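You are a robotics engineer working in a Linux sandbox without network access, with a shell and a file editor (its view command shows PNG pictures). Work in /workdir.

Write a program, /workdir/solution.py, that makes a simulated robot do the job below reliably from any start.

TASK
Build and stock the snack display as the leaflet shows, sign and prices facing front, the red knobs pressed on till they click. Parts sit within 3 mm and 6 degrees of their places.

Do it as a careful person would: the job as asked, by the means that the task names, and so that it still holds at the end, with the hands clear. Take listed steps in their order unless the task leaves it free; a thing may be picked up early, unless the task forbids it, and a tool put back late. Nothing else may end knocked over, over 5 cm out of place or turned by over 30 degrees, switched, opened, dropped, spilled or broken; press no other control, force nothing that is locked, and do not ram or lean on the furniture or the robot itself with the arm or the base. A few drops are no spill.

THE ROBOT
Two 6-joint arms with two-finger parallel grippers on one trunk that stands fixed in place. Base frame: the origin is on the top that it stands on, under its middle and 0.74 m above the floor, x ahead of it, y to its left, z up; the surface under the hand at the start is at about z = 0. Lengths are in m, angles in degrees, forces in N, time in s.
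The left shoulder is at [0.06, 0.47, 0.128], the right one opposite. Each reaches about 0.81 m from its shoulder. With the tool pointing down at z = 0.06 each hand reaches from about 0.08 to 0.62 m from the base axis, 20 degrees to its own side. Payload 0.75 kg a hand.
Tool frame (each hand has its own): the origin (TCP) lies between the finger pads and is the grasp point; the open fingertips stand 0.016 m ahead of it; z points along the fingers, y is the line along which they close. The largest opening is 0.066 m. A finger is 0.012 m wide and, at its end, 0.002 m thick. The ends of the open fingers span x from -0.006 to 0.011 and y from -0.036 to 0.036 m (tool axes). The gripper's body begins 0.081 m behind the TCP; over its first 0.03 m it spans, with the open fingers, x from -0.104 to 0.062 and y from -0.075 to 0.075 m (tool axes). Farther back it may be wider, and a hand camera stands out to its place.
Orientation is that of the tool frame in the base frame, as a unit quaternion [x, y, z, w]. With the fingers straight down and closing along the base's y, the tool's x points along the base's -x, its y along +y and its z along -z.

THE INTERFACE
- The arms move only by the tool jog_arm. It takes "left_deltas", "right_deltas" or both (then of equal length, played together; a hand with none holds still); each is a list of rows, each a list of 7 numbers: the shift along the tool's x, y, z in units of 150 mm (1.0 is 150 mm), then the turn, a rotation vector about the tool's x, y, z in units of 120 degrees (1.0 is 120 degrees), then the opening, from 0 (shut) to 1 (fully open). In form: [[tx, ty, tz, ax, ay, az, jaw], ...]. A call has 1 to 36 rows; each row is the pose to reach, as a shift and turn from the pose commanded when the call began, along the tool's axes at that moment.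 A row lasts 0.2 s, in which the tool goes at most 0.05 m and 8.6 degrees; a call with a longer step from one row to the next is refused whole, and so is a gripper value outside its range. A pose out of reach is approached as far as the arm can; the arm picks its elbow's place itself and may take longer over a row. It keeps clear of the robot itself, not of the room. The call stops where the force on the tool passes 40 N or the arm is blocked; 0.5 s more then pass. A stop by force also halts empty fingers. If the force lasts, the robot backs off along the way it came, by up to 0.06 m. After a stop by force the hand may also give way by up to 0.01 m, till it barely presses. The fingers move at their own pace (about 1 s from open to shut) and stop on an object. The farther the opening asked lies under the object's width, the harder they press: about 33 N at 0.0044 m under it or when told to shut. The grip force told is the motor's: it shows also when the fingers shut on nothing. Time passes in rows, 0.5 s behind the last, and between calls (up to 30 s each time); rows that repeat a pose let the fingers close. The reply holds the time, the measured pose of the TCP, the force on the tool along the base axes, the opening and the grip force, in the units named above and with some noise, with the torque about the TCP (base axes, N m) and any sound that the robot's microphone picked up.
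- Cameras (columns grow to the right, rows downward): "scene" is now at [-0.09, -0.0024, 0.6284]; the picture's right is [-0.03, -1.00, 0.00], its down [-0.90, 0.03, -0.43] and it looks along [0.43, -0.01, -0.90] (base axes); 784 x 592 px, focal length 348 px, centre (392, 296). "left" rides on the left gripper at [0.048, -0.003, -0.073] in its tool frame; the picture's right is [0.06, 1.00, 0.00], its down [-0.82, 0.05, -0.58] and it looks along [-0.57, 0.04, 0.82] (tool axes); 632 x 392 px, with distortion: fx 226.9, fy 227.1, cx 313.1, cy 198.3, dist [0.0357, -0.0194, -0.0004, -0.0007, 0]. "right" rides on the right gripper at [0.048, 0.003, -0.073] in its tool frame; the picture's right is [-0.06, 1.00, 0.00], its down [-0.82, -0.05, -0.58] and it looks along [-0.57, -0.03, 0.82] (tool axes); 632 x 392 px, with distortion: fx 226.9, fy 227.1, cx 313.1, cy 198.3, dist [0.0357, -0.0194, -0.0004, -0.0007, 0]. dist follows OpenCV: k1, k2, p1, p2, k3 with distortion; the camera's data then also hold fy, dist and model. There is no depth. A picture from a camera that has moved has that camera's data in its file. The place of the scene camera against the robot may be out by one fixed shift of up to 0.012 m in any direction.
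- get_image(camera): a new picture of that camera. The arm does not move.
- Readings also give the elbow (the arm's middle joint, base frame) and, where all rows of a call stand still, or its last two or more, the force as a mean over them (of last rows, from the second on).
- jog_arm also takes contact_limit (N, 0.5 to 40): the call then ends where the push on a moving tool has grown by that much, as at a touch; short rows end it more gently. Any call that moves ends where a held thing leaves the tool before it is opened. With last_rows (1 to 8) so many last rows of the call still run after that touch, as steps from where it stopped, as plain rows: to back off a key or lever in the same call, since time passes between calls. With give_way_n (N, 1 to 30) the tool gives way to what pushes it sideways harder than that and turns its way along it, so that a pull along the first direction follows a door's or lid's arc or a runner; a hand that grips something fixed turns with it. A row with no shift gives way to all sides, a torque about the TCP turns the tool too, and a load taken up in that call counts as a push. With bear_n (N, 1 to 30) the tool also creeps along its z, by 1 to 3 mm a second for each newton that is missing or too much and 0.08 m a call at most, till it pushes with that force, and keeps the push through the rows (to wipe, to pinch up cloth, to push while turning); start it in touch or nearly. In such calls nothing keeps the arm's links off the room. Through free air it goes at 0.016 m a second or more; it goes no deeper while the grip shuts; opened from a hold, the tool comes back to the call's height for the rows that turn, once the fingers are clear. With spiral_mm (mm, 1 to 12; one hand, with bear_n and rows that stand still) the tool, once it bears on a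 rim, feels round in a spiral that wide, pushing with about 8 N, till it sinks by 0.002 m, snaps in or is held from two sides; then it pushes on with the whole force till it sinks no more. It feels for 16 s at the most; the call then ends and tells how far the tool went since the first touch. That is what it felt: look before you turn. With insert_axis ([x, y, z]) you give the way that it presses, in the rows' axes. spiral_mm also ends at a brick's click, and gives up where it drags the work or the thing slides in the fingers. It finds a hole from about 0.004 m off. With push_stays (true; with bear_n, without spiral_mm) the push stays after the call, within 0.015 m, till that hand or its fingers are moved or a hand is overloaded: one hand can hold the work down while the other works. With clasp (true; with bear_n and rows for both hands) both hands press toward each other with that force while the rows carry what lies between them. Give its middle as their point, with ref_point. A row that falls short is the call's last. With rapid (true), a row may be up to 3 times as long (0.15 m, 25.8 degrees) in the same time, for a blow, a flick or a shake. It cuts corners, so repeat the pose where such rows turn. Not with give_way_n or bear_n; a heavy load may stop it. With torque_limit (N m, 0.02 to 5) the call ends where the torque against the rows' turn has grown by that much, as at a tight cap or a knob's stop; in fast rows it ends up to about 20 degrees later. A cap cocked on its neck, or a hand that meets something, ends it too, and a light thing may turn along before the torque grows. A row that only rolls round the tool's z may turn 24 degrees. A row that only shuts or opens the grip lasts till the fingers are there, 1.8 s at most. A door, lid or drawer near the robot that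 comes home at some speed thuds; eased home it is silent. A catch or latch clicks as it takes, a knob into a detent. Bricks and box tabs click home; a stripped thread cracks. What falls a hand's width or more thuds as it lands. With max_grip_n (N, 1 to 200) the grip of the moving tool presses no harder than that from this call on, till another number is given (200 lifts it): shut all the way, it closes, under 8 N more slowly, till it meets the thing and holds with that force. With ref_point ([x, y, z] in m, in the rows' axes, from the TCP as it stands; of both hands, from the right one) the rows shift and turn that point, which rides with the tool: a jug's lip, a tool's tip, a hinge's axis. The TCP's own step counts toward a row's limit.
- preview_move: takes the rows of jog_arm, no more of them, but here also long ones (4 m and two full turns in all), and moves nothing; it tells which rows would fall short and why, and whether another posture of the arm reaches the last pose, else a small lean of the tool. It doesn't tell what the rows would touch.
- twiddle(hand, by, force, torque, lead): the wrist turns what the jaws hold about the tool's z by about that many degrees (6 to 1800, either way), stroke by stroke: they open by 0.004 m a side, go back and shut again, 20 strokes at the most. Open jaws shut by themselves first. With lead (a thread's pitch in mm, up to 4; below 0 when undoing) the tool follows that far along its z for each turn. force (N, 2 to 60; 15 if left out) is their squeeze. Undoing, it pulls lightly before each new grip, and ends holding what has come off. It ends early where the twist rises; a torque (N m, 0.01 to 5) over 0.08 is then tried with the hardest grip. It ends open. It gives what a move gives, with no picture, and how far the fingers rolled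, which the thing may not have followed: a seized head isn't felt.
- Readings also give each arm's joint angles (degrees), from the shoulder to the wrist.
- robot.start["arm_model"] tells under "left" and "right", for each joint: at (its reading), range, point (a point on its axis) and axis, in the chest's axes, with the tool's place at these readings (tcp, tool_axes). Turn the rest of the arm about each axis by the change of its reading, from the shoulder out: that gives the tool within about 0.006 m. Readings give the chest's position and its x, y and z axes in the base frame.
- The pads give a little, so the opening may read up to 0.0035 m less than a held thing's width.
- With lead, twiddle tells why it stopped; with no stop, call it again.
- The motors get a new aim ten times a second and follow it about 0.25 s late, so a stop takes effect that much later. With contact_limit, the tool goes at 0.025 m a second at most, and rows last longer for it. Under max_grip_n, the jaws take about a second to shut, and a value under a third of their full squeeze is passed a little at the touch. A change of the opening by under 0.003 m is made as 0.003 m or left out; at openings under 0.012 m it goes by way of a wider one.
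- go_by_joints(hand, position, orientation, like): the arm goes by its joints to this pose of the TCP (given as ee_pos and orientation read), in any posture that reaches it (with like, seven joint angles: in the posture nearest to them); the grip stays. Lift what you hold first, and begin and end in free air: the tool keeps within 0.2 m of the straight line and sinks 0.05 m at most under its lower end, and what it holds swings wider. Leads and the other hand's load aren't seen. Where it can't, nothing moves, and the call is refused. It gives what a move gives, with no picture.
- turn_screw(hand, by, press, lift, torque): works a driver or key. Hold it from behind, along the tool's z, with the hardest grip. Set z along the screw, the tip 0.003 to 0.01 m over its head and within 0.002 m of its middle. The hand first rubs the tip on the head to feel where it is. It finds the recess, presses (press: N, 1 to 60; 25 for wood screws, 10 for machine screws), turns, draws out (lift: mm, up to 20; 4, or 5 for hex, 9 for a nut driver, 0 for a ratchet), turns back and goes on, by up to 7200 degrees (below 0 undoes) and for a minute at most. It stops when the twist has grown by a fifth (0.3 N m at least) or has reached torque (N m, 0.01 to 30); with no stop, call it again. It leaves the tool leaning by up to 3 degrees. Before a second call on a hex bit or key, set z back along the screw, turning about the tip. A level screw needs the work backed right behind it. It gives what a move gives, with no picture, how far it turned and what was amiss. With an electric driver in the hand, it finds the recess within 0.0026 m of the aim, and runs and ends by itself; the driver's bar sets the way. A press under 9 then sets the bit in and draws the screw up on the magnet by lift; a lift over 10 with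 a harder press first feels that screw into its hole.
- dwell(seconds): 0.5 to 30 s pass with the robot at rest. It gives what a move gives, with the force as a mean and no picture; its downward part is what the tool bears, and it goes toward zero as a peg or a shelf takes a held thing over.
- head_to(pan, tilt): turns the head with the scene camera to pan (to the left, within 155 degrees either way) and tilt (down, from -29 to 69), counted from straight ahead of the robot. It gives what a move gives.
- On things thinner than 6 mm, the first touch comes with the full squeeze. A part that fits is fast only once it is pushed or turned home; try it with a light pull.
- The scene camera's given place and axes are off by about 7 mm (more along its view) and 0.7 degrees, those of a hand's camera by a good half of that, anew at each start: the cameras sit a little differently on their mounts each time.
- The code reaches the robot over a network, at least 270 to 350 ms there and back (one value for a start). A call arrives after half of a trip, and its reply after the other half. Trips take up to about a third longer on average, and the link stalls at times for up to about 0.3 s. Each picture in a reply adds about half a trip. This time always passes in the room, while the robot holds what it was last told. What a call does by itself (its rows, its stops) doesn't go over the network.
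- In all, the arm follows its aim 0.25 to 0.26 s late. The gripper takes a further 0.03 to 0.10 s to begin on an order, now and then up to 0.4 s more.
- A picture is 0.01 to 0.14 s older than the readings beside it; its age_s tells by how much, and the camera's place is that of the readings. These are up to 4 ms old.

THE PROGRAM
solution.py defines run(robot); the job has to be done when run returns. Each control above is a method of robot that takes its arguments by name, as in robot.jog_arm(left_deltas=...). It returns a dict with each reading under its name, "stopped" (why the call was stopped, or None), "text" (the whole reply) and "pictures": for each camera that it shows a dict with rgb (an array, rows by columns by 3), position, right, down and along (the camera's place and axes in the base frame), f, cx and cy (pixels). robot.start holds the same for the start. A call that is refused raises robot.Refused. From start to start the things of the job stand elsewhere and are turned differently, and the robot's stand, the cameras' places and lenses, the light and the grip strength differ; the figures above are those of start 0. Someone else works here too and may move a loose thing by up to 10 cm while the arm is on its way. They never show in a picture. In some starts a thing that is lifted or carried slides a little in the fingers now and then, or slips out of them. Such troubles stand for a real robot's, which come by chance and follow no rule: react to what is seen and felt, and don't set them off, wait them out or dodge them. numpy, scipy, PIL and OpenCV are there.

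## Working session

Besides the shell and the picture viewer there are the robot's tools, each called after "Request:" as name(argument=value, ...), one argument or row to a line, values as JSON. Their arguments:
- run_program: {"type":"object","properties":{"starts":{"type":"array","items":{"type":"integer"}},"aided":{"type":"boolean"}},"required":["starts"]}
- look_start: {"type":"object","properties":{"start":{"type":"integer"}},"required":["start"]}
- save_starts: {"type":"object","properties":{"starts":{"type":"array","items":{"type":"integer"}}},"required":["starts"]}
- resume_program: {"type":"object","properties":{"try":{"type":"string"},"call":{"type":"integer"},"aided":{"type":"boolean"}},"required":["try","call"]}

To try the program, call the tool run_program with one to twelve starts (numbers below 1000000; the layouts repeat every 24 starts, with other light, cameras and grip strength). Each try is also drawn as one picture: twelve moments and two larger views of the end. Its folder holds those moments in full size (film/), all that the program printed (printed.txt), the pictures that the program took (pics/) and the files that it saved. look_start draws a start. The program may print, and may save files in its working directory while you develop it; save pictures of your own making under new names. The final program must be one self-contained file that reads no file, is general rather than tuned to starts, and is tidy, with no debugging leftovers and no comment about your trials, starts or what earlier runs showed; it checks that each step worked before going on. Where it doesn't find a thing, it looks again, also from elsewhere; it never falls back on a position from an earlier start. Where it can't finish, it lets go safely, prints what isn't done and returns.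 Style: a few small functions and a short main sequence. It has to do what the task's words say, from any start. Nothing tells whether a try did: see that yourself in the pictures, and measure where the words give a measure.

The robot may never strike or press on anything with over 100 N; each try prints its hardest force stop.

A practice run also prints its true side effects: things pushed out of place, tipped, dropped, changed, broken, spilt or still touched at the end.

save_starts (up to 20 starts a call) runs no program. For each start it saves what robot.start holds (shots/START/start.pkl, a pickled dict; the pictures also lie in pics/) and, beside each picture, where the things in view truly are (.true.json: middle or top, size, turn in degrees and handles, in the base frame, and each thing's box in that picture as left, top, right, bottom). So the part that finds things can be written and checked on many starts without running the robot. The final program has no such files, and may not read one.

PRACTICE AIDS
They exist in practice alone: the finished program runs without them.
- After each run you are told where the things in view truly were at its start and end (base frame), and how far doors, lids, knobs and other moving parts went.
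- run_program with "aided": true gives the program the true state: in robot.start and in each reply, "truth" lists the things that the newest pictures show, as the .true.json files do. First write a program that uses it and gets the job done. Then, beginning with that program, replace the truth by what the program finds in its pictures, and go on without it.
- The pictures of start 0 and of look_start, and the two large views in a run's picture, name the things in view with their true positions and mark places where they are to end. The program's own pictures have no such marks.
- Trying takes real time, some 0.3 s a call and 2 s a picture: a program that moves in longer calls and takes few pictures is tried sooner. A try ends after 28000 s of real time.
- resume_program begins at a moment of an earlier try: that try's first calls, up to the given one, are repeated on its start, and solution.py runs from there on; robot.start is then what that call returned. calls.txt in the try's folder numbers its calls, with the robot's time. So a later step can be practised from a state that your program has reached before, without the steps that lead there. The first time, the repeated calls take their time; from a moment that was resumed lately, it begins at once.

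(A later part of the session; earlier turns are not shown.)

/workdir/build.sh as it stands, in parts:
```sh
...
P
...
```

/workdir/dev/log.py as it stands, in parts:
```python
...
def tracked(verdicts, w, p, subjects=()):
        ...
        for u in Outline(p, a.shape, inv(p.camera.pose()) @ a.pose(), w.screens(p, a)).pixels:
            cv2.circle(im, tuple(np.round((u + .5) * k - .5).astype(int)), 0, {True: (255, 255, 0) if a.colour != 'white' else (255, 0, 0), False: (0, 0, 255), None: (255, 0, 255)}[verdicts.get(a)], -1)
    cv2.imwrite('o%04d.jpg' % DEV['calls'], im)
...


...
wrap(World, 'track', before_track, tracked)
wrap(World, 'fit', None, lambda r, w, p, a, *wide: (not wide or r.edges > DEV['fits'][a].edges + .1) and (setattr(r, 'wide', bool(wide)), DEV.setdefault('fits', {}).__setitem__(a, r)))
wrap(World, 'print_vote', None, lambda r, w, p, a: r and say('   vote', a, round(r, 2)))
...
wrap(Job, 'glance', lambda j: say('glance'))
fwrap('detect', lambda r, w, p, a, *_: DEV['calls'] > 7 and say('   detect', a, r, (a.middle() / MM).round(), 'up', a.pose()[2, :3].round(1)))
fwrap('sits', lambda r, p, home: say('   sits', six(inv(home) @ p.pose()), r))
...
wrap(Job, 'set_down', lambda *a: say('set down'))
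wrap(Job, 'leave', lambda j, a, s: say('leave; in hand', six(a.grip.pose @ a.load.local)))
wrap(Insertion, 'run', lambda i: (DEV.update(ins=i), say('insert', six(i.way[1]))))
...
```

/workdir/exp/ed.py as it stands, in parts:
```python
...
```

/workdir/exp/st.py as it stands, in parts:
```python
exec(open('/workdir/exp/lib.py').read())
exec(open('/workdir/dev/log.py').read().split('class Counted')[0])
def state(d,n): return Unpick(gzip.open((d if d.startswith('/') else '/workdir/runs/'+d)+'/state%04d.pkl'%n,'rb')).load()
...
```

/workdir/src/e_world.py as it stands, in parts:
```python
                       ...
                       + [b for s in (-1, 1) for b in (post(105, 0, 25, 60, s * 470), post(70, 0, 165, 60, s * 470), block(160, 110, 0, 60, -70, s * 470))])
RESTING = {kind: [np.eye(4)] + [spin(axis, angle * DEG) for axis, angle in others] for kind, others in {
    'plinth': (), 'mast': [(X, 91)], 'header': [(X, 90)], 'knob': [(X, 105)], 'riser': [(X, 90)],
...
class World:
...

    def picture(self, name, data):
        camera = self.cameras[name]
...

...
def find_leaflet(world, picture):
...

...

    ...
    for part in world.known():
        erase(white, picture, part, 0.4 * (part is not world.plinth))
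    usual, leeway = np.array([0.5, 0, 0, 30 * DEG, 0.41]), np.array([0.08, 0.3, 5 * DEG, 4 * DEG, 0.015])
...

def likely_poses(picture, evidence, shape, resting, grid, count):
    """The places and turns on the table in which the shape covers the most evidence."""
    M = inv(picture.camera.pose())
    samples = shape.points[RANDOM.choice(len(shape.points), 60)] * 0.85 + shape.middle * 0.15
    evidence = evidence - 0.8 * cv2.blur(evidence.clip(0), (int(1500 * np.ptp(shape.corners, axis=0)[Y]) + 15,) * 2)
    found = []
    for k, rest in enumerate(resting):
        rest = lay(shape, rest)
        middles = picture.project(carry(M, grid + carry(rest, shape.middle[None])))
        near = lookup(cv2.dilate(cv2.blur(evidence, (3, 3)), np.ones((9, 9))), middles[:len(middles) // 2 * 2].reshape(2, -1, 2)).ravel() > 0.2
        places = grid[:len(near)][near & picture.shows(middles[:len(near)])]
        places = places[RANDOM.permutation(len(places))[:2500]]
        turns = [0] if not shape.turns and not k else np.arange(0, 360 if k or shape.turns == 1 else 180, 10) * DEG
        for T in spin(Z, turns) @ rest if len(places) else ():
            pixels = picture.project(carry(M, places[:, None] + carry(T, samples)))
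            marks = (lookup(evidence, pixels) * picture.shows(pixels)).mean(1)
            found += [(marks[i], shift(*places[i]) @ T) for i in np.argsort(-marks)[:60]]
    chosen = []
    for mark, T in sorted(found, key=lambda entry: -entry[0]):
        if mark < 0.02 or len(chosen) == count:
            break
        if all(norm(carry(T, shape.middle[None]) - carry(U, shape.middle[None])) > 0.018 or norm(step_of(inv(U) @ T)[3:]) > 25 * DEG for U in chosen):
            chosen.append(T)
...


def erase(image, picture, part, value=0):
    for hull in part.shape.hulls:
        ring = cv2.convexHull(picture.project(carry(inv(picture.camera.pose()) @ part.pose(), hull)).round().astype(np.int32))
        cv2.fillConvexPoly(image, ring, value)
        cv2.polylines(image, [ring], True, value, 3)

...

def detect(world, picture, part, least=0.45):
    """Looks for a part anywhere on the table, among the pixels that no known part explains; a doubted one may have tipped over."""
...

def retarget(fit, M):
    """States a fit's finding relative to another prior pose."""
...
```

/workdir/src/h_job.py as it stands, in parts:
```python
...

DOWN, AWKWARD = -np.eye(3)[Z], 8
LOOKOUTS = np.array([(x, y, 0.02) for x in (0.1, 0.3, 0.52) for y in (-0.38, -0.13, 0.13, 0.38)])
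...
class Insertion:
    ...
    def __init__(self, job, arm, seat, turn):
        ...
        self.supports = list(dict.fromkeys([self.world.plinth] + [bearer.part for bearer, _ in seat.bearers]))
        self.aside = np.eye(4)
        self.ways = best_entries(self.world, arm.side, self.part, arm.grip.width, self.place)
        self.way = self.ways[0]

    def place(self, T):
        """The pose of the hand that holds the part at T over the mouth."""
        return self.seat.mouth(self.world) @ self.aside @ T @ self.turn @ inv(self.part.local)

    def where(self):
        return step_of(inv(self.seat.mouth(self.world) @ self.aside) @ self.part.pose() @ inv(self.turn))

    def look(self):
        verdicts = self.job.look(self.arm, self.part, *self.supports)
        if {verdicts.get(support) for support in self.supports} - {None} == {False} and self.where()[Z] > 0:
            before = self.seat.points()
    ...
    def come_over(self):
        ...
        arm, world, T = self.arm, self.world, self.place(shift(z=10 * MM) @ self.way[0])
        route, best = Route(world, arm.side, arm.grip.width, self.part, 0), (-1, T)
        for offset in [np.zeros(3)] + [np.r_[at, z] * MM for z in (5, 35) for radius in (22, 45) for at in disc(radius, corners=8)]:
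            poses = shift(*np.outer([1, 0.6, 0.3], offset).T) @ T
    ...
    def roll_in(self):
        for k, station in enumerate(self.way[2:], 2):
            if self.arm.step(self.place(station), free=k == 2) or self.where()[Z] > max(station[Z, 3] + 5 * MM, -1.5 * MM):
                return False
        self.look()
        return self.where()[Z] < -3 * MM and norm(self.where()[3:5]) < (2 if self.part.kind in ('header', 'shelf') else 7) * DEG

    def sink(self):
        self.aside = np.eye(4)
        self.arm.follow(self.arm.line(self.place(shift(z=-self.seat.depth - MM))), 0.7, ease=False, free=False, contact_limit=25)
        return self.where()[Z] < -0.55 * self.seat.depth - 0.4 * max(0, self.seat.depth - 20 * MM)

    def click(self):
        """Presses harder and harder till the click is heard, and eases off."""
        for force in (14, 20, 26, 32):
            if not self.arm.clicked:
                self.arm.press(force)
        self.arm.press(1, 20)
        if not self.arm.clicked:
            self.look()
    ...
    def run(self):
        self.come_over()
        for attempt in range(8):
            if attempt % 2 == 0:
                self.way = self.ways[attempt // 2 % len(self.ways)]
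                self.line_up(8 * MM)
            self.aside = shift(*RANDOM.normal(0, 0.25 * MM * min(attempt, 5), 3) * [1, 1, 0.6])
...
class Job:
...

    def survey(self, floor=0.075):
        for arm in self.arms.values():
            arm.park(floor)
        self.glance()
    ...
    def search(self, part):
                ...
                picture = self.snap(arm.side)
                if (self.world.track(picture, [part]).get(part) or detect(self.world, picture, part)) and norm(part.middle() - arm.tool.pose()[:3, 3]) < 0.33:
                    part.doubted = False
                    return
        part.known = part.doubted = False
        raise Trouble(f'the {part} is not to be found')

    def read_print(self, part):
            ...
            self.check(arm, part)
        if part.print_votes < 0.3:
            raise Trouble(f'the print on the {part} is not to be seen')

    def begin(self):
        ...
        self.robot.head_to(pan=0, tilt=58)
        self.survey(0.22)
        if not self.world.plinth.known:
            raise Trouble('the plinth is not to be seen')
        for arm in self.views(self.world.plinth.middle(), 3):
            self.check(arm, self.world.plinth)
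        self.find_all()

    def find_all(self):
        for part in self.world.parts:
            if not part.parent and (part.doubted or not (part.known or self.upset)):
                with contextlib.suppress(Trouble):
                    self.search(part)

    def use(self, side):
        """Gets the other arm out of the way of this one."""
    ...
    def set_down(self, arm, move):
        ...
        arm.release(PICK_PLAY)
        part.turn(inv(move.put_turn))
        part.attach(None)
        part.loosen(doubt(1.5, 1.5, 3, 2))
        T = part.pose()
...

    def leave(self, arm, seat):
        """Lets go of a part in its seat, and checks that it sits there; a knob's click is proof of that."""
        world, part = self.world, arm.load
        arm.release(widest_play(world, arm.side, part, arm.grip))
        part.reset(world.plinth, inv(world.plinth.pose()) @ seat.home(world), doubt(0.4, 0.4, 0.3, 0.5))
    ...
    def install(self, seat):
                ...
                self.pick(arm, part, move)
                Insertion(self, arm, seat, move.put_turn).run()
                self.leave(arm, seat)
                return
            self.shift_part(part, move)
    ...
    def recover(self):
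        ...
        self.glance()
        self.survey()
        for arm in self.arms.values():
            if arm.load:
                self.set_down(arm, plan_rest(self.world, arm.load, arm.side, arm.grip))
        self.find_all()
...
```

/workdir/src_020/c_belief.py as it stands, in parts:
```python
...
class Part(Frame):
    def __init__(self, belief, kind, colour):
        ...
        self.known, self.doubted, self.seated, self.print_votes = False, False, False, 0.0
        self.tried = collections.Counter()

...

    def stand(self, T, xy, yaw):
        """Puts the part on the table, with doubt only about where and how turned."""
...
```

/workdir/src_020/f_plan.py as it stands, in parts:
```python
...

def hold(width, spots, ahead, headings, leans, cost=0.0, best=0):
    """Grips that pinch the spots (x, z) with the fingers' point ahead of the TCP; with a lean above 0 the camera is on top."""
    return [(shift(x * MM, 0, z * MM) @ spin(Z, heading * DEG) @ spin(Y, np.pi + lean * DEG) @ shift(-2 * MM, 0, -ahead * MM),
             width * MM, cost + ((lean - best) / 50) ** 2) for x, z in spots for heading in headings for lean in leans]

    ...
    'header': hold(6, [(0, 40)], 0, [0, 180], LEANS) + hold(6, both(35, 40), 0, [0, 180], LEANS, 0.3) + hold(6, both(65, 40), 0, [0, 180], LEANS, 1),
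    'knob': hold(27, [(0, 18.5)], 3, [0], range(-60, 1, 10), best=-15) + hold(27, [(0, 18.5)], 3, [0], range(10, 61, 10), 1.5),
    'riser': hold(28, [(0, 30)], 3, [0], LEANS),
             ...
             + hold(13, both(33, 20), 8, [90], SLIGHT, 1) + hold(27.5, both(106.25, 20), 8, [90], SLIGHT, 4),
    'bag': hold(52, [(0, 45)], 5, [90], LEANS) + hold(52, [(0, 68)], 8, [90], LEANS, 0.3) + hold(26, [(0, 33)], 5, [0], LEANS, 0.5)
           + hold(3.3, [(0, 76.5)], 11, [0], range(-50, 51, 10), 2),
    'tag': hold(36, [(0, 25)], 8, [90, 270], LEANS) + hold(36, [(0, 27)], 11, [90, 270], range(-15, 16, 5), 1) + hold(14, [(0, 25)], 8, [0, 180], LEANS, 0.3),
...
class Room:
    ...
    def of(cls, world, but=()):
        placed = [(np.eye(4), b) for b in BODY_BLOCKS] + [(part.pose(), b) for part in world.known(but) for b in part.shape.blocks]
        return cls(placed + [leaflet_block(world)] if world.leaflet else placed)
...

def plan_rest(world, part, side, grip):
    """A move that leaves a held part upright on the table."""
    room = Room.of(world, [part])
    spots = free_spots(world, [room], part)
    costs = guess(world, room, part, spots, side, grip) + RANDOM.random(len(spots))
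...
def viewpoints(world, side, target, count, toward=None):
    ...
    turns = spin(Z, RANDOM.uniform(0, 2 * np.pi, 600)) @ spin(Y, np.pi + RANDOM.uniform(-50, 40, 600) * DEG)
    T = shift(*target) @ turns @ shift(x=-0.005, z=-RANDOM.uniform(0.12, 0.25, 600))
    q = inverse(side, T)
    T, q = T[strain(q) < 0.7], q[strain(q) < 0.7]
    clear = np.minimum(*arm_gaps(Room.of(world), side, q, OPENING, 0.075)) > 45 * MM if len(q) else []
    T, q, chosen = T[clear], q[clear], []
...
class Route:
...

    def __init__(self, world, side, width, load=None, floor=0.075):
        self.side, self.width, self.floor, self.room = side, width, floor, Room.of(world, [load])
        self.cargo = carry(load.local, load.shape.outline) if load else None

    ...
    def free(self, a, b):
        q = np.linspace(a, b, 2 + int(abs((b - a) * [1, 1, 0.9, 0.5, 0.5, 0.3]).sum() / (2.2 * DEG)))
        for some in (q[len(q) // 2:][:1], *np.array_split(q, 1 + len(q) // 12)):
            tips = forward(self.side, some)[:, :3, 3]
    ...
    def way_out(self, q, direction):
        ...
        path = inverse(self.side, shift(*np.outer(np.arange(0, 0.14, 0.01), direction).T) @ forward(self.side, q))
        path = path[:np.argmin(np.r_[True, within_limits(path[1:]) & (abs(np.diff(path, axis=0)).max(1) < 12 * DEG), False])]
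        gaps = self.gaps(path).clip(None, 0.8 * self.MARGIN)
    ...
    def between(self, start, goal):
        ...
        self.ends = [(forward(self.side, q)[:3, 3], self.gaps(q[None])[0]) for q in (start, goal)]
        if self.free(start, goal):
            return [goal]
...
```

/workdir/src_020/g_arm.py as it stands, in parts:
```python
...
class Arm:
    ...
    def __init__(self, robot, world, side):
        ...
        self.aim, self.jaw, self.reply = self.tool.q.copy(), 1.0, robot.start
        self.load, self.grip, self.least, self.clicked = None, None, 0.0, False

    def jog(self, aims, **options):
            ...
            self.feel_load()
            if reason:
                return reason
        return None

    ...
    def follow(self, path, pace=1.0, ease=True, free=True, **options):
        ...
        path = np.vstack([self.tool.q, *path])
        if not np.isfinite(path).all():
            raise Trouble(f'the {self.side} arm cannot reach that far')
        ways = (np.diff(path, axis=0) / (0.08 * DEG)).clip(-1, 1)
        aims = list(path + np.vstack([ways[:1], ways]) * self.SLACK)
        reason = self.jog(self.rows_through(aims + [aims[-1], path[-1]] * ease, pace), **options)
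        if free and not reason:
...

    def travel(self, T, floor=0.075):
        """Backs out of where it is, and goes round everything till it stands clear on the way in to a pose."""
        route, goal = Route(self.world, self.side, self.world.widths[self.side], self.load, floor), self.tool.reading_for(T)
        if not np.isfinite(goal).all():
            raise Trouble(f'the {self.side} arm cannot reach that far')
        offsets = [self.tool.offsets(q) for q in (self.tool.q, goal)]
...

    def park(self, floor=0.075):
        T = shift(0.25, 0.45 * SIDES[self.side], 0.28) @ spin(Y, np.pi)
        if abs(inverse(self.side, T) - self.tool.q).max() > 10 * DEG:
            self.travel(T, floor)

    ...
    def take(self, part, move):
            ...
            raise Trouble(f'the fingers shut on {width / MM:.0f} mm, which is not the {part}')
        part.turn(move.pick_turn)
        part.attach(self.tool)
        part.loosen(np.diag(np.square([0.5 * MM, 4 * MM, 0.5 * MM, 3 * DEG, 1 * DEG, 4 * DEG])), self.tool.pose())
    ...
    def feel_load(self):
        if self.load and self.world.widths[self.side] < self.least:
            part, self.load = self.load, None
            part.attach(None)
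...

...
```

View /workdir/v/a.jpg

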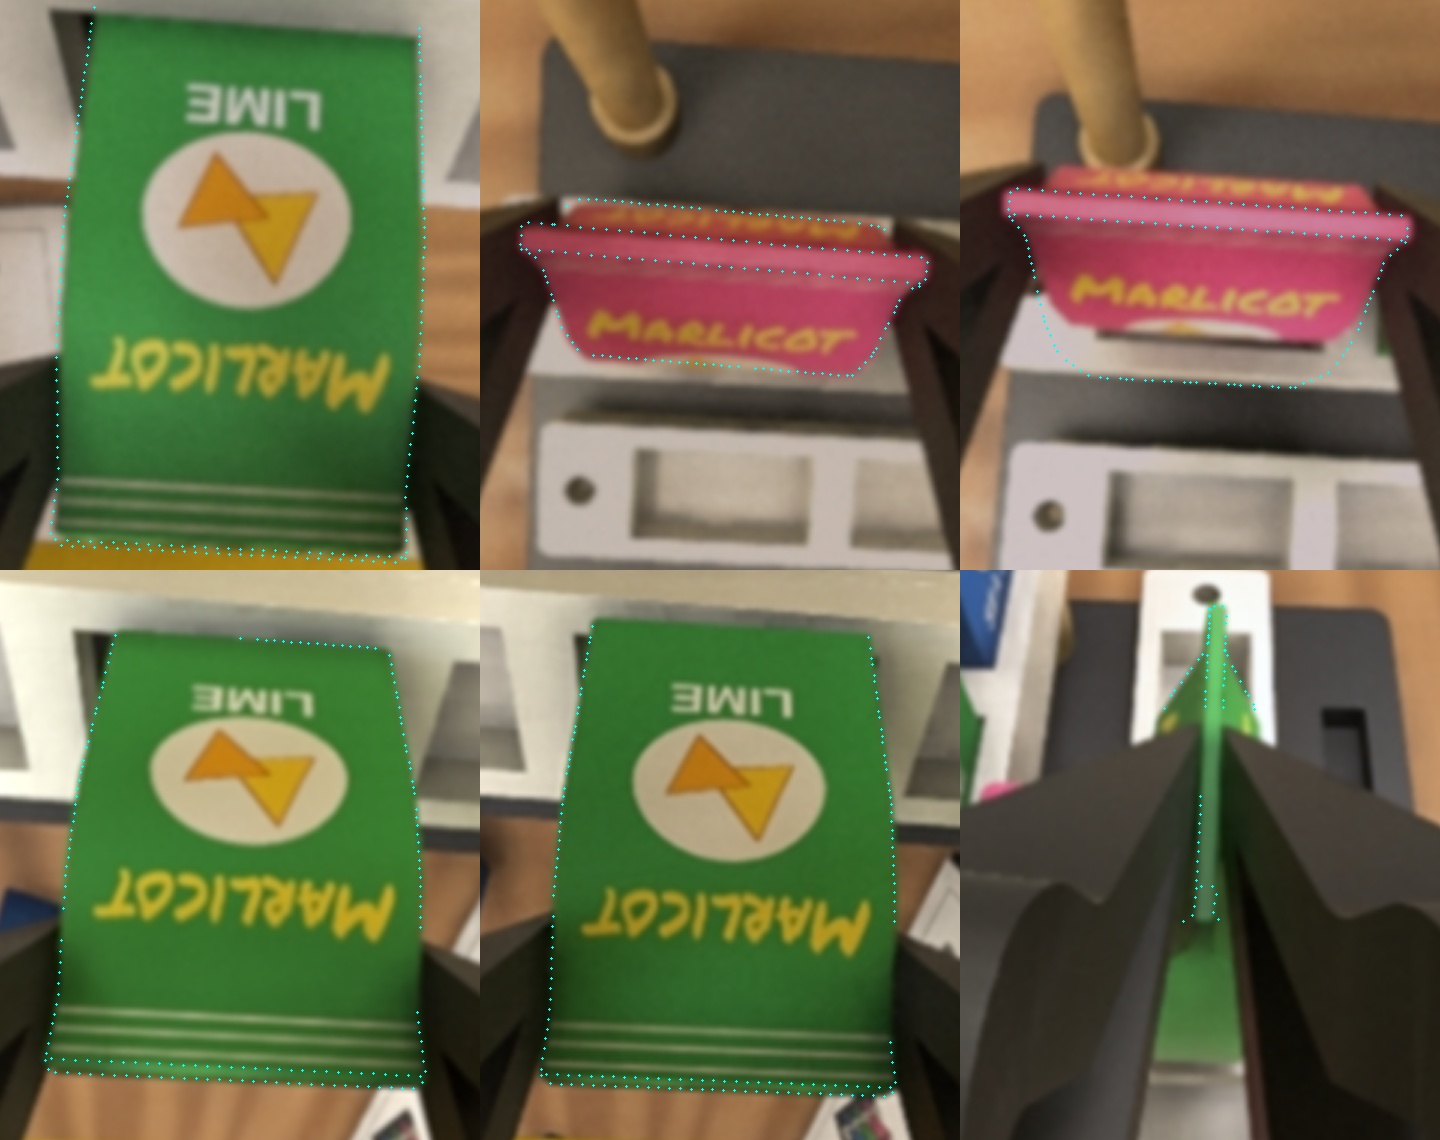

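```bash
cd /workdir; cat > /tmp/e3.py <<'E'
exec(open('/workdir/exp/ed.py').read())
# ---- world
sub(W,'''RESTING = {''','''KEEP_OUT = [post(radius, 0, height, 60, s * 470) for s in (-1, 1) for radius, height in ((112, 90), (70, 180))]
RESTING = {''')
sub(W,'''    def picture(self, name, data):''','''    def floor(self):
        """The height that hands have to travel at, as parts not yet found may stand anywhere."""
        return max([0.075] + [part.shape.corners[:, Z].max() for part in self.parts if not part.known])

    def picture(self, name, data):''')
sub(W,'''def likely_poses(picture, evidence, shape, resting, grid, count):
    """The places and turns on the table in which the shape covers the most evidence."""
    M = inv(picture.camera.pose())
    samples = shape.points[RANDOM.choice(len(shape.points), 60)] * 0.85 + shape.middle * 0.15
    evidence = evidence - 0.8 * cv2.blur(evidence.clip(0), (int(1500 * np.ptp(shape.corners, axis=0)[Y]) + 15,) * 2)
    found = []
    for k, rest in enumerate(resting):
        rest = lay(shape, rest)
        middles = picture.project(carry(M, grid + carry(rest, shape.middle[None])))
        near = lookup(cv2.dilate(cv2.blur(evidence, (3, 3)), np.ones((9, 9))), middles[:len(middles) // 2 * 2].reshape(2, -1, 2)).ravel() > 0.2
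        places = grid[:len(near)][near & picture.shows(middles[:len(near)])]
        places = places[RANDOM.permutation(len(places))[:2500]]
        turns = [0] if not shape.turns and not k else np.arange(0, 360 if k or shape.turns == 1 else 180, 10) * DEG
        for T in spin(Z, turns) @ rest if len(places) else ():
            pixels = picture.project(carry(M, places[:, None] + carry(T, samples)))
            marks = (lookup(evidence, pixels) * picture.shows(pixels)).mean(1)
            found += [(marks[i], shift(*places[i]) @ T) for i in np.argsort(-marks)[:60]]
    chosen = []
    for mark, T in sorted(found, key=lambda entry: -entry[0]):
        if mark < 0.02 or len(chosen) == count:
            break
''','''def likely_poses(picture, evidence, shape, rest, grid):
    """The places and turns on the table in which the shape, resting in a given way, covers the most evidence."""
    M, rest, found, chosen = inv(picture.camera.pose()), lay(shape, rest), [], []
    samples = shape.points[RANDOM.choice(len(shape.points), 60)] * 0.85 + shape.middle * 0.15
    evidence = evidence - 0.8 * cv2.blur(evidence.clip(0), (int(1500 * np.ptp(shape.corners, axis=0)[Y]) + 15,) * 2)
    middles = picture.project(carry(M, grid + carry(rest, shape.middle[None])))
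    near = lookup(cv2.dilate(cv2.blur(evidence, (3, 3)), np.ones((9, 9))), middles[:len(middles) // 2 * 2].reshape(2, -1, 2)).ravel() > 0.2
    places = RANDOM.permutation(grid[:len(near)][near & picture.shows(middles[:len(near)])])[:2500]
    turns = np.arange(0, (1, 360, 180)[shape.turns if rest[Z, Z] > 0.9 else 1], 10) * DEG
    for T in spin(Z, turns) @ rest if len(places) else ():
        pixels = picture.project(carry(M, places[:, None] + carry(T, samples)))
        marks = (lookup(evidence, pixels) * picture.shows(pixels)).mean(1)
        found += [(marks[i], shift(*places[i]) @ T) for i in np.argsort(-marks)[:60]]
    for mark, T in sorted(found, key=lambda entry: -entry[0]):
        if mark < 0.02 or len(chosen) == 6:
            break
''')
s=open('/workdir/'+W).read(); i=s.index('def detect('); j=s.index('def retarget')
s=s[:i]+'''def unexplained(world, picture, part):
    """How much each pixel looks like the part, and is not taken up by another part or by the leaflet's paper."""
    evidence = (picture.tint(part.colour) - picture.tint('table')).clip(0)
    for other in world.known([part, world.plinth] if part.doubted else [part]):
        erase(evidence, picture, carry(other.pose(), hull) for hull in other.shape.hulls)
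    if world.leaflet and part.colour == 'white':
        T, b = leaflet_block(world)
        erase(evidence, picture, [carry(T, np.array([(x, 0, z) for x in (-b[3], b[3]) for z in (0, 2 * b[5])]))])
    return evidence


def sightings(world, picture, part):
    """Fits of the part to what is unexplained in a picture, each with a mark; a doubted part may have tipped over."""
    positive, screens = unexplained(world, picture, part), world.screens(picture, part, np.inf)
    evidence = positive + (picture.tint(part.colour) - picture.tint('table')).clip(None, 0)
    C, _, shaky = world.belief.relation(picture.camera, None)
    grid = free_table(world, 0.008 if part is world.plinth else 0.004)
    if part.known and not (part.doubted and picture.camera.parent):
        grid = grid[norm(grid - part.middle() * [1, 1, 0]) < 0.14]
    if part is not world.plinth:
        grid[:, Z] = ground(world, grid)
    for rest in RESTING[part.kind][:None if part.doubted else 1]:
        for T in likely_poses(picture, evidence, part.shape, rest, grid):
            if part is world.plinth and part.known and T[:3, X] @ part.pose()[:3, X] < 0:
                T = T @ spin(Z, np.pi)
            A, B = adjoint(inv(T) @ shift(*carry(T, part.shape.middle[None])[0])), adjoint(inv(T) @ C)
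            fit = Fit(picture, part.shape, part.colour, inv(C) @ T, A @ doubt(4, 1, 0.4, 7) @ A.T + B @ shaky @ B.T / 2, screens, 200)
            if fit.count and fit.outline.outer.any():
                fresh = lookup(positive, (fit.outline.pixels - 2 * fit.outline.normals)[None])[0][fit.outline.outer].mean()
                yield fit.edges * min(1, 1.5 * fresh) * min(1, 0.4 + fit.shown), fit


def detect(world, picture, part):
    """Looks for a part anywhere on the table, and tells how clear the find is. A part thought to be in the same place is not."""
    mark, fit = max(sightings(world, picture, part), key=lambda entry: entry[0], default=(0, None))
    if mark < 0.45:
        return 0
    T = picture.camera.pose() @ fit.pose
    rest = min((lay(part.shape, R) for R in RESTING[part.kind]), key=lambda R: norm(R[Z, :3] - T[Z, :3]))
    turn, middle = T[:3, :3] @ rest[:3, :3].T, carry(T, part.shape.middle[None])
    height = 0 if part is world.plinth else ground(world, middle)[0]
    part.stand(shift(*middle[0, :2], height) @ spin(Z, np.arctan2(turn[Y, X], turn[X, X])) @ rest, 30, 20)
    world.accept(picture, part, retarget(fit, inv(picture.camera.pose()) @ part.pose()))
    room = Room([(part.pose(), b) for b in part.shape.blocks])
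    for other in world.loose():
        if other not in (part, world.plinth) and room.gaps(carry(other.pose(), other.shape.points)).min() < -5 * MM:
            other.known = False
    return mark


'''.replace("erase(evidence, picture, carry(other.pose(), hull) for hull in other.shape.hulls)","erase(evidence, picture, other.hulls())")+s[j:]
open('/workdir/'+W,'w').write(s)
sub(W,'''def erase(image, picture, part, value=0):
    for hull in part.shape.hulls:
        ring = cv2.convexHull(picture.project(carry(inv(picture.camera.pose()) @ part.pose(), hull)).round().astype(np.int32))
''','''def erase(image, picture, hulls, value=0):
    for hull in hulls:
        ring = cv2.convexHull(picture.project(carry(inv(picture.camera.pose()), hull)).round().astype(np.int32))
''')
sub(W,"erase(white, picture, part, 0.4","erase(white, picture, part.hulls(), 0.4")
sub(C,'''    def stand(self, T, xy, yaw):''','''    def hulls(self):
        return [carry(self.pose(), hull) for hull in self.shape.hulls]

    def stand(self, T, xy, yaw):''')
# ---- plan
sub(F,'''def hold(width, spots, ahead, headings, leans, cost=0.0, best=0):
    """Grips that pinch the spots (x, z) with the fingers' point ahead of the TCP; with a lean above 0 the camera is on top."""
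    return [(shift(x * MM, 0, z * MM) @ spin(Z, heading * DEG) @ spin(Y, np.pi + lean * DEG) @ shift(-2 * MM, 0, -ahead * MM),
             width * MM, cost + ((lean - best) / 50) ** 2) for''','''def hold(width, spots, ahead, headings, leans, cost=0.0, best=0, blind=99):
    """Grips that pinch the spots (x, z) with the fingers' point ahead of the TCP.

    With a lean above 0 the camera is on top, and from the lean called blind on it cannot see the part's foot.
    """
    return [(shift(x * MM, 0, z * MM) @ spin(Z, heading * DEG) @ spin(Y, np.pi + lean * DEG) @ shift(-2 * MM, 0, -ahead * MM),
             width * MM, cost + ((lean - best) / 50) ** 2 + 2 * (lean >= blind)) for''')
sub(F,"hold(27, [(0, 18.5)], 3, [0], range(-60, 1, 10), best=-15) + hold(27, [(0, 18.5)], 3, [0], range(10, 61, 10), 1.5),","hold(27, [(0, 18.5)], 3, [0], LEANS, best=-10, blind=10),")
sub(F,'''hold(52, [(0, 45)], 5, [90], LEANS) + hold(52, [(0, 68)], 8, [90], LEANS, 0.3) + hold(26, [(0, 33)], 5, [0], LEANS, 0.5)
           + hold(3.3, [(0, 76.5)], 11, [0], range(-50, 51, 10), 2),''','''hold(52, [(0, 45), (0, 56)], 5, [90], LEANS, blind=20) + hold(52, [(0, 68)], 8, [90], LEANS, 0.5, blind=20)
           + hold(26, [(0, 33)], 5, [0], LEANS, 0.7, blind=10) + hold(3.3, [(0, 76.5)], 11, [0], range(-50, 51, 10), 6, blind=10),''')
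sub(F,"placed = [(np.eye(4), b) for b in BODY_BLOCKS] +","placed = [(np.eye(4), b) for b in [*BODY_BLOCKS, *KEEP_OUT]] +")
sub(F,"arm_gaps(Room.of(world), side, q, OPENING, 0.075)) > 45 * MM","arm_gaps(Room.of(world), side, q, OPENING, world.floor())) > 45 * MM")
sub(F,"z=-RANDOM.uniform(0.12, 0.25, 600))","z=-RANDOM.uniform(0.045, 0.175, 600) - world.floor())")
sub(F,'''    def __init__(self, world, side, width, load=None, floor=0.075):
        self.side, self.width, self.floor, self.room = side, width, floor, Room.of(world, [load])
''','''    def __init__(self, world, side, width, load=None, barred=()):
        self.side, self.width, self.floor, self.room = side, width, world.floor(), Room.of(world, [load])
        self.barred = np.reshape(barred, (-1, 6))
''')
sub(F,'''        for some in (q[len(q) // 2:][:1],''','''        if np.any(norm(q[:, None] - self.barred) < self.berths):
            return False
        for some in (q[len(q) // 2:][:1],''')
sub(F,'''        if self.free(start, goal):''','''        self.berths = (0.8 * np.minimum(norm(self.barred - start), norm(self.barred - goal))).clip(None, 20 * DEG)
        if self.free(start, goal):''')
sub(F,"within_limits(path[1:]) & (abs(np.diff(path, axis=0)).max(1) < 12 * DEG), False])]","easy & (abs(np.diff(path, axis=0)).max(1) < 12 * DEG), False])]")
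sub(F,'''        path = path[:np.argmin(np.r_[True,''','''        easy = excess(path[1:]) < max(0, excess(q) + 0.5 * DEG)
        path = path[:np.argmin(np.r_[True,''')
sub(F,'''def plan_rest(world, part, side, grip):
    """A move that leaves a held part upright on the table."""
    room = Room.of(world, [part])
''','''def plan_rest(world, part, side, width):
    """A move that leaves a held part upright on the table, however it lies in the fingers."""
    room, grip = Room.of(world, [part]), Grip(part.kind, inv(part.local), width, 0)
''')
# ---- arm
sub(G,'''        self.load, self.grip, self.least, self.clicked = None, None, 0.0, False
''','''        self.load, self.grip, self.least, self.clicked, self.barred = None, None, 0.0, False, []
''')
sub(G,'''        if not np.isfinite(path).all():
            raise''','''        if np.any(path[1:, 2] < CRANK + 3 * DEG):
            raise''')
sub(G,'''        aims = list(path + np.vstack([ways[:1], ways]) * self.SLACK)
''','''        aims = path + np.vstack([ways[:1], ways]) * self.SLACK
        aims[:, 0] = aims[:, 0].clip(None, JOINT_HIGH[0] + 1.1 * DEG)
        aims = list(aims)
''')
sub(G,'''        if reason:
            raise Trouble(f'the {self.side} arm was {reason}')''','''        if reason:
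            self.barred.append(self.tool.q)
            raise Trouble(f'the {self.side} arm was {reason}')''')
sub(G,'''    def travel(self, T, floor=0.075):''','''    def travel(self, T):''')
sub(G,'''self.load, floor), self.tool.reading_for(T)
        if not np.isfinite(goal).all():
            raise''','''self.load, self.barred), self.tool.reading_for(T)
        if excess(goal) > 4 * DEG:
            raise''')
sub(G,"def park(self, floor=0.075):","def park(self):")
sub(G,"self.travel(T, floor)","self.travel(T)")
sub(G,'''        part.turn(move.pick_turn)
''','''        if part.kind == 'bag':
            share = round(width / grip.width, 2)
            part.shape = bag(share, 1.02) if grip.width > 40 * MM else bag(1.0, np.clip(share, 0.88, 0.94))
        part.turn(move.pick_turn)
''')
sub(G,'''            part, self.load = self.load, None
            part.attach(None)
''','''            part = self.unload()
''')
sub(G,'''    def release(self, play):
        self.load = None
        self.fingers(''','''    def unload(self):
        part, self.load = self.load, None
        if part:
            part.shape = SHAPES[part.kind]
            part.attach(None)
        return part

    def release(self, play):
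        self.unload()
        self.fingers(''')
# ---- job
sub(H,'''        self.aside = np.eye(4)
        self.ways = best_entries(self.world, arm.side, self.part, arm.grip.width, self.place)
        self.way = self.ways[0]
''','''        self.aside = np.eye(4)
        self.way = self.entries()[0]

    def entries(self):
        """The ways in for the part as it lies in the fingers now."""
        arm, T = self.arm, self.place(shift(z=-self.seat.depth))
        palm, pads = arm_gaps(Room.of(self.world, [self.part]), arm.side, inverse(arm.side, T), arm.grip.width)
        if palm < -MM or pads < -3 * MM or excess(readings(self.world, arm.side, T)) > DEG:
            raise Trouble(f'the {self.part} has shifted in the fingers')
        return best_entries(self.world, arm.side, self.part, arm.grip.width, self.place)
''')
sub(H,'''    def look(self):
        verdicts = self.job.look(self.arm, self.part, *self.supports)
''','''    def height(self):
        """How far the highest point of the part's foot is over the mouth."""
        off, points, (half_x, half_y) = self.where(), self.seat.points(), TIPS[self.part.kind][:2]
        return off[Z] + abs(off[3]) * half_y * MM + abs(off[4]) * max(half_x * MM, norm(points[-1] - points[0]) / 2)

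    def look(self):
        verdicts = self.job.look(self.arm, self.part, *self.supports)
''')
sub(H,'''        route, best = Route(world, arm.side, arm.grip.width, self.part, 0), (-1, T)
''','''        route, best = Route(world, arm.side, arm.grip.width, self.part), (-1, T)
        route.floor = 0
''')
sub(H,'''-1.5 * MM):
                return False
        self.look()
        return self.where()[Z] < -3 * MM and norm(self.where()[3:5]) < (2 if self.part.kind in ('header', 'shelf') else 7) * DEG

    def sink(self):
        self.aside = np.eye(4)
        self.arm.follow(self.arm.line(self.place(shift(z=-self.seat.depth - MM))), 0.7, ease=False, free=False, contact_limit=25)
        return self.where()[Z] < -0.55 * self.seat.depth - 0.4 * max(0, self.seat.depth - 20 * MM)
''','''-1.5 * MM):
                break
        self.look()
        return self.height() < -3.5 * MM and norm(self.where()[:2]) < 5 * MM

    def sink(self):
        """Goes down in stages for as long as the part is seen to follow; the last bit it falls by itself."""
        self.aside, depth = np.eye(4), self.seat.depth
        for stage in range(5):
            before = self.height()
            goal = max(before - (12 + 30 * stage) * MM, -depth - MM)
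            self.arm.follow(self.arm.line(self.place(shift(z=goal))), 0.7, ease=False, free=False, contact_limit=25)
            self.look()
            if self.height() < 4.5 * MM - depth or (stage and self.height() > before - 1.5 * MM):
                break
        return self.height() < -min(depth / 2, 12 * MM) and norm(self.where()[:2]) < 5 * MM
''')
sub(H,'''                self.way = self.ways[attempt // 2 % len(self.ways)]
''','''                ways = self.entries()
                self.way = ways[attempt // 2 % len(ways)]
''')
sub(H,'''        self.come_over()
        for attempt in range(8):''','''        self.come_over()
        for attempt in range(8):''')
sub(H,'''    def survey(self, floor=0.075):
        for arm in self.arms.values():
            arm.park(floor)''','''    def survey(self):
        for arm in self.arms.values():
            arm.park()''')
sub(H,"self.survey(0.22)","self.survey()")
sub(H,'''                if (self.world.track(picture, [part]).get(part) or detect(self.world, picture, part)) and norm(part.middle() - arm.tool.pose()[:3, 3]) < 0.33:
                    part.doubted = False
                    return
        part.known = part.doubted = False
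''','''                clear = (self.world.track(picture, [part]).get(part) or 0) > CLEAR or detect(self.world, picture, part)
                if clear and norm(part.middle() - arm.tool.pose()[:3, 3]) < 0.26 + self.world.floor():
                    part.doubted = False
                    return
        part.known, part.doubted = False, True
''')
sub(H,"DOWN, AWKWARD = -np.eye(3)[Z], 8","DOWN, AWKWARD, CLEAR = -np.eye(3)[Z], 8, 0.55")
sub(H,'''        if part.print_votes < 0.3:
''','''        if part.print_votes < 0.3:
            part.doubted = True
''')
sub(H,'''        for arm in self.views(self.world.plinth.middle(), 3):
            self.check(arm, self.world.plinth)
        self.find_all()

    def find_all(self):
        for part in self.world.parts:
            if not part.parent and (part.doubted or not (part.known or self.upset)):
                with contextlib.suppress(Trouble):
                    self.search(part)
''','''        for arm in self.views(self.world.plinth.middle(), 3):
            self.check(arm, self.world.plinth)
        self.find_all()

    def find_all(self):
        """Searches for the parts that are in doubt or unseen, the tallest first."""
        for part in sorted(self.world.parts, key=lambda part: -part.shape.middle[Z]):
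            if not part.parent and (part.doubted or not part.known) and part.searches < 2:
                with contextlib.suppress(Trouble):
                    self.search(part)
''')
sub(H,'''                    part.doubted = False
                    return
        part.known, part.doubted = False, True
''','''                    part.doubted, part.searches = False, 0
                    return
        part.known, part.doubted, part.searches = False, True, part.searches + 1
''')
sub(C,"        self.tried = collections.Counter()","        self.tried, self.searches = collections.Counter(), 0")
sub(H,'''        part.turn(inv(move.put_turn))
        part.attach(None)
''','''        part.turn(inv(move.put_turn))
''')
sub(H,"plan_rest(self.world, arm.load, arm.side, arm.grip))","plan_rest(self.world, arm.load, arm.side, arm.grip.width))")
sub(H,'''    def leave(self, arm, seat):
        """Lets go of a part in its seat, and checks that it sits there; a knob's click is proof of that."""
        world, part = self.world, arm.load
        arm.release(''','''    def insert(self, arm, seat, turn):
        """Brings the load into its seat; one that leaves the fingers right there may have fallen in."""
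        part = arm.load
        try:
            Insertion(self, arm, seat, turn).run()
        except Trouble:
            if arm.load or norm(part.pose()[:3, 3] - seat.home(self.world)[:3, 3]) > seat.depth + 15 * MM:
                raise
            part.known, part.doubted = True, False
        self.leave(arm, part, seat)

    def leave(self, arm, part, seat):
        """Lets go of a part in its seat, and checks that it sits there; a knob's click is proof of that."""
        world = self.world
        arm.release(''')
sub(H,'''                Insertion(self, arm, seat, move.put_turn).run()
                self.leave(arm, seat)
''','''                self.insert(arm, seat, move.put_turn)
''')
sub('dev/log.py',"wrap(World, 'fit', None, lambda r, w, p, a, *wide: (not wide or r.edges > DEV['fits'][a].edges + .1) and (setattr(r, 'wide', bool(wide)), DEV.setdefault('fits', {}).__setitem__(a, r)))",
"""wrap(World, 'fit', None, lambda r, w, p, a: (setattr(r, 'wide', DEV.get('nth', 0)), 'nth' in DEV and DEV.update(nth=DEV['nth'] + 1), DEV.setdefault('fits', {}).__setitem__(a, r)))
wrap(World, 'thorough_fit', lambda *a: DEV.update(nth=0), lambda r, w, p, a: (DEV.pop('nth'), DEV['fits'].__setitem__(a, r)))""")
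sub('dev/log.py',"{True: (255, 255, 0) if a.colour != 'white' else (255, 0, 0), False: (0, 0, 255), None: (255, 0, 255)}[verdicts.get(a)]","{False: (0, 0, 255), None: (255, 0, 255)}.get(verdicts.get(a), (255, 255, 0) if a.colour != 'white' else (255, 0, 0))")
sub('dev/log.py',"wrap(Job, 'leave', lambda j, a, s: say('leave; in hand', six(a.grip.pose @ a.load.local)))","wrap(Job, 'leave', lambda j, a, p, s: say('leave; in hand', six(a.grip.pose @ inv(a.tool.pose()) @ p.pose())))")
sub('dev/log.py',"say('   detect', a, r, ","say('   detect', a, round(r, 2), ")
E
python /tmp/e3.py && ./build.sh dev/log.py; export OMP_NUM_THREADS=1; for c in "25 464 shelf" "30 6 mast 1" "29 6 plinth 0"; do echo "== $c"; python exp/dd.py $c 2>&1 | tail -13; done
```

```text
2102 solution.py
== 25 464 shelf
0.6726417488440036 1.9986164569854736
0 [434. 216.  11.] [ 0. -0.  1.] e0.79 p0.57 shown1.00 n221
1 [433. 216.  12.] [ 0. -0.  1.] e0.79 p0.57 shown1.00 n221
2 [409. 230.  12.] [ 0. -0.  1.] e0.56 p0.44 shown1.00 n227
3 [457. 202.  12.] [-0. -0.  1.] e0.60 p0.48 shown0.97 n209
4 [490. 183.  12.] [-0. -0.  1.] e0.61 p0.44 shown0.89 n186
5 [ 544. -624.   13.] [ 0. -0.  1.] e0.18 p0.30 shown1.00 n193
6 [422. 217.  20.] [-0.  1. -0.] e0.60 p0.49 shown1.00 n137
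7 [434. 219.  20.] [ 0.  1. -0.] e0.33 p0.55 shown1.00 n213
8 [431. 212.  20.] [-0.  1. -0.] e0.60 p0.51 shown1.00 n135
9 [423. 226.  20.] [ 0.  1. -0.] e0.31 p0.49 shown1.00 n216
10 [455. 207.  20.] [-0.  1. -0.] e0.22 p0.58 shown1.00 n132
11 [459. 205.  20.] [ 0.  1. -0.] e0.30 p0.49 shown1.00 n207
== 30 6 mast 1
mast False False
0.5676449609034625 0.22161555290222168
0 [ 403. -173.  119.] [ 0. -0.  1.] e0.52 p1.00 shown1.00 n70
1 [ 425. -182.   97.] [-0. -0.  1.] e0.53 p1.00 shown1.00 n69
2 [ 341. -142.   97.] [-0.  0.  1.] e0.57 p0.99 shown1.00 n71
3 [ 329. -140.  113.] [ 0. -0.  1.] e0.53 p0.99 shown1.00 n70
4 [ 447. -189.   88.] [-0.  0.  1.] e0.45 p0.97 shown1.00 n69
5 [ 416. -178.  106.] [ 0. -0.  1.] e0.54 p1.00 shown1.00 n70
== 29 6 plinth 0
plinth False False
0.8540807922107982 1.3047914505004883
0 [280.  49.  25.] [ 0. -0.  1.] e0.46 p0.52 shown1.00 n277
1 [289.  51.  17.] [0. 0. 1.] e0.92 p0.64 shown1.00 n276
2 [288.  50.  19.] [-0. -0.  1.] e0.65 p0.58 shown1.00 n273
3 [289.  50.  17.] [-0.  0.  1.] e0.92 p0.63 shown1.00 n276
4 [288.  50.  19.] [-0.  0.  1.] e0.65 p0.59 shown1.00 n273
5 [275.  45.  35.] [-0.  0.  1.] e0.49 p0.42 shown1.00 n285
```

```bash
cd /workdir; cat > exp/first.py <<'E'
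"""python exp/first.py RUN... first glance of each try against the truth of its layout"""
exec(open('/workdir/exp/st.py').read())
import sys,time
LAY=pickle.load(open('/workdir/exp/layouts.pkl','rb'))
for d in sorted(sum([glob.glob('/workdir/runs/%s_start*'%r) for r in sys.argv[1:]],[])):
    s=int(d.split('start')[1]); n=min(int(f[-8:-4]) for f in glob.glob(d+'/w*.pkl')); w,p,_=shot(d,n); t=time.time()
    for a in w.parts: a.shape=SHAPES[a.kind]; a.searches=0
    class J(Job):
        def __init__(j): j.world=w
        def snap(j,c): return p
    J().glance(); out=[]
    T=[(kind_of(x['name']),np.array(x['centre'])) for x in truth_of(s)]
    for a in w.parts:
        if not a.known: out.append('missing '+str(a)); continue
        c=[norm(q[:2]-a.middle()[:2]) for k,q in T if k==(a.kind,a.colour)]
        if len(c)>=sum((b.kind,b.colour)==(a.kind,a.colour) for b in w.parts) and min(c)>0.03: out.append('WRONG %s %s %.0f'%(a,(a.middle()/MM).round(),min(c)/MM))
    print(s,'%.1fs'%(time.time()-t),*out,sep=' | ')
E
export OMP_NUM_THREADS=1; python exp/first.py 019 020
```

```text
Traceback (most recent call last):
  File "/workdir/exp/first.py", line 6, in <module>
    s=int(d.split('start')[1]); n=min(int(f[-8:-4]) for f in glob.glob(d+'/w*.pkl')); w,p,_=shot(d,n); t=time.time()
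                                  ~~~^^^^^^^^^^^^^^^^^^^^^^^^^^^^^^^^^^^^^^^^^^^^^^^
ValueError: min() iterable argument is empty
```

```bash
cd /workdir; export OMP_NUM_THREADS=1; python exp/first.py 020
```

```text
24 | 7.6s
25 | 7.8s | missing blue bag
26 | 7.4s
27 | 8.1s
28 | 6.1s
29 | 7.5s
30 | 7.7s | missing mast
31 | 7.6s
32 | 7.7s
33 | 7.8s
34 | 9.4s
35 | 9.0s | missing green tag
```

```bash
cd /workdir; cat exp/plan.py; grep -n "bag\|shape\|def " exp/mock.py | cut -c1-170
```

```text
"""planning only: python exp/plan.py layouts..."""
exec(open('/workdir/exp/lib.py').read())
L=pickle.load(open('/workdir/exp/layouts.pkl','rb'))
def name(m): 
    G=m.grip.pose; p=(G@shift(x=2*MM))[:3,3]/MM; return '%s%d@%d,%d/%d'%(m.side[0].upper(),m.grip.width/MM+.5,round(p[0]),round(p[2]),np.arctan2(G[2,0],-G[2,2])/DEG+.5*np.sign(G[2,0]))
for s in [int(a) for a in sys.argv[1:] if a!='-v']:
    w,st=world_of(s); t0=time.time()
    for a,T in zip(w.parts,L[s]['poses']): a.stand(T,1,1)
    p=w.picture('scene',st['pictures']['scene']); w.leaflet=p.project(carry(inv(p.camera.pose()),L[s]['leaf'])),L[s]['lean']
    j=Job.__new__(Job); j.world=w; o=[]; n=0
    seats=leaflet_steps(w)
    for _ in range(8):
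        f=foresee(w,seats)
        if not f: break
        o+=['STAGE %s %s(%.0f)'%(f[0],name(f[1]),f[1].cost)]; f[0].stand(f[1].spot,1,1)
    for seat in seats:
        e=''
        for _ in range(4):
            try: a,m=choose(w,seat)
            except Trouble as t:
                e+=' !!'+str(t); a=[a for a in w.parts if a.kind==seat.kind and seat.colour in (None,a.colour) and not a.seated][0]; break
            e+=' '+name(m)+'(%.0f)'%m.cost
            if m.spot is None: break
            a.stand(m.spot,1,1); n+=1
        a.local=seat.home(w); a.seated=True; seat.part=a; o+=[seat.kind[:3]+e] if '-v' in sys.argv or '!' in e or m.cost>7 or e.count('(')>2 else []
    print(s,'yaw %.0f'%(np.arctan2(w.plinth.pose()[1,0],w.plinth.pose()[0,0])/DEG),'%.0fs'%(time.time()-t0),'regrips',n,'; '.join(o),flush=True)
10:    def __init__(s,n,seed=0):
12:        s.T=[T.copy() for T in L['poses']]; s.leaf=L['leaf']; s.data=st['pictures']; s.t=0; s.calls=s.pics=0; s.warn=set(); s.shapes=[SHAPES[k] for k,_ in KIT]
18:    def true(s,h): return forward(h,s.q[h]+s.off[h])
19:    def reply(s,stopped=None):
24:    def render(s,c):
26:        d.update(position=C0[:3,3],right=C0[:3,0],down=C0[:3,1],along=C0[:3,2]); H,W=d['rgb'].shape[:2]; im=np.zeros((2*H,2*W,3),'u1')+np.array([178,130,85],'u1')
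27:        def poly(P,col):
34:        items=[(k,T,S,RGB[KIT[k][1]]) for k,(T,S) in enumerate(zip(s.T,s.shapes))]; faces=[]
39:                dist=9 if kind=='plinth' and j==0 else 1+norm(carry(T,V.mean(0)[None])[0]-C[:3,3])-.3*T[2,3]+.1*(kind=='shelf')-(k<0)-1.5*(kind=='bag' and any(v and v[
52:    def get_image(s,camera): s.t+=.5; s.pics+=1; return dict(pictures={camera:s.render(camera)})
53:    def head_to(s,pan,tilt):
55:    def preview_move(s,**k): return dict(text='every row is in reach',stopped=None)
56:    def dwell(s,seconds): return s.reply()
57:    def free(s,k,R,r):
58:        room=Room([(np.eye(4),b) for b in BODY_BLOCKS]+[(T,b) for j,(T,S) in enumerate(zip(s.T,s.shapes)) if j!=k and T[2,3]<.005+.02*(k>0) for b in S.blocks])
61:            if room.gaps(carry(T,s.shapes[k].outline)).min()>.01: return T
62:    def check(s,h):
64:        for j,(T,S) in enumerate(zip(s.T,s.shapes)):
67:                if g.min()<-.003 and not (KIT[j][0] in('shelf','bag') and g[PALM].min()>0 and norm((inv(T)@s.true(h))[1:2,3])<.016) and (j,k) not in s.warn: s.warn.add
68:    def jog_arm(s,left_deltas=None,right_deltas=None,**o):
75:            z=0 if abs(r[0])>130 or abs(r[1])>102 else dict(mast=10,header=151,knob=208,riser=22,shelf=22 if r[1]<0 else 62,bag=30 if r[1]<0 else 70,tag=10)[kind]
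90:                    EV['drop'].remove(s.grabs); s.held[h]=None; R=RESTING[KIT[k][0]]; s.T[k]=s.free(k,spin(Z,s.rng.uniform(0,6.3))@lay(s.shapes[k],R[s.rng.integers(len
```

```bash
cd /workdir; export OMP_NUM_THREADS=1; (python exp/plan.py 0 1 2 3 4 5 6 7 8 9 10 11 > /tmp/p1.txt 2>&1 &  python exp/plan.py 12 13 14 15 16 17 18 19 20 21 22 23 > /tmp/p2.txt 2>&1; wait); cat /tmp/p1.txt /tmp/p2.txt | cut -c1-330
```

```text
0 yaw -87 22s regrips 2 bag R3@-2,87/-10(8)
1 yaw -89 21s regrips 1 
2 yaw -4 39s regrips 4 
3 yaw -100 31s regrips 4 
4 yaw 91 51s regrips 3 STAGE blue bag L52@0,49/-30(6); STAGE green tag L36@0,31/-40(8); bag R3@-6,86/-30(10)
5 yaw -80 31s regrips 5 kno !!no hand can take the knob; bag R52@0,61/-20(8) R3@-6,86/-30(7)
6 yaw -88 21s regrips 2 
7 yaw -178 34s regrips 7 
8 yaw 13 28s regrips 3 
9 yaw -91 29s regrips 3 
10 yaw -93 25s regrips 1 
11 yaw -179 55s regrips 9 
12 yaw -19 35s regrips 2 
13 yaw 171 55s regrips 4 STAGE header L6@0,40/-10(8); STAGE riser R28@1,33/10(6); STAGE pink bag R52@0,60/-40(6); bag R52@0,76/0(8)
14 yaw -96 23s regrips 3 
15 yaw 0 18s regrips 1 
16 yaw -89 23s regrips 3 
17 yaw -85 33s regrips 3 STAGE pink bag L26@-3,37/-40(5)
18 yaw -90 25s regrips 3 
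19 yaw -90 22s regrips 2 
20 yaw 86 42s regrips 7 
21 yaw -92 66s regrips 6 STAGE blue bag L52@0,61/-20(5)
22 yaw 179 58s regrips 6 STAGE blue bag L52@0,72/-60(6)
23 yaw -90 31s regrips 4 
```

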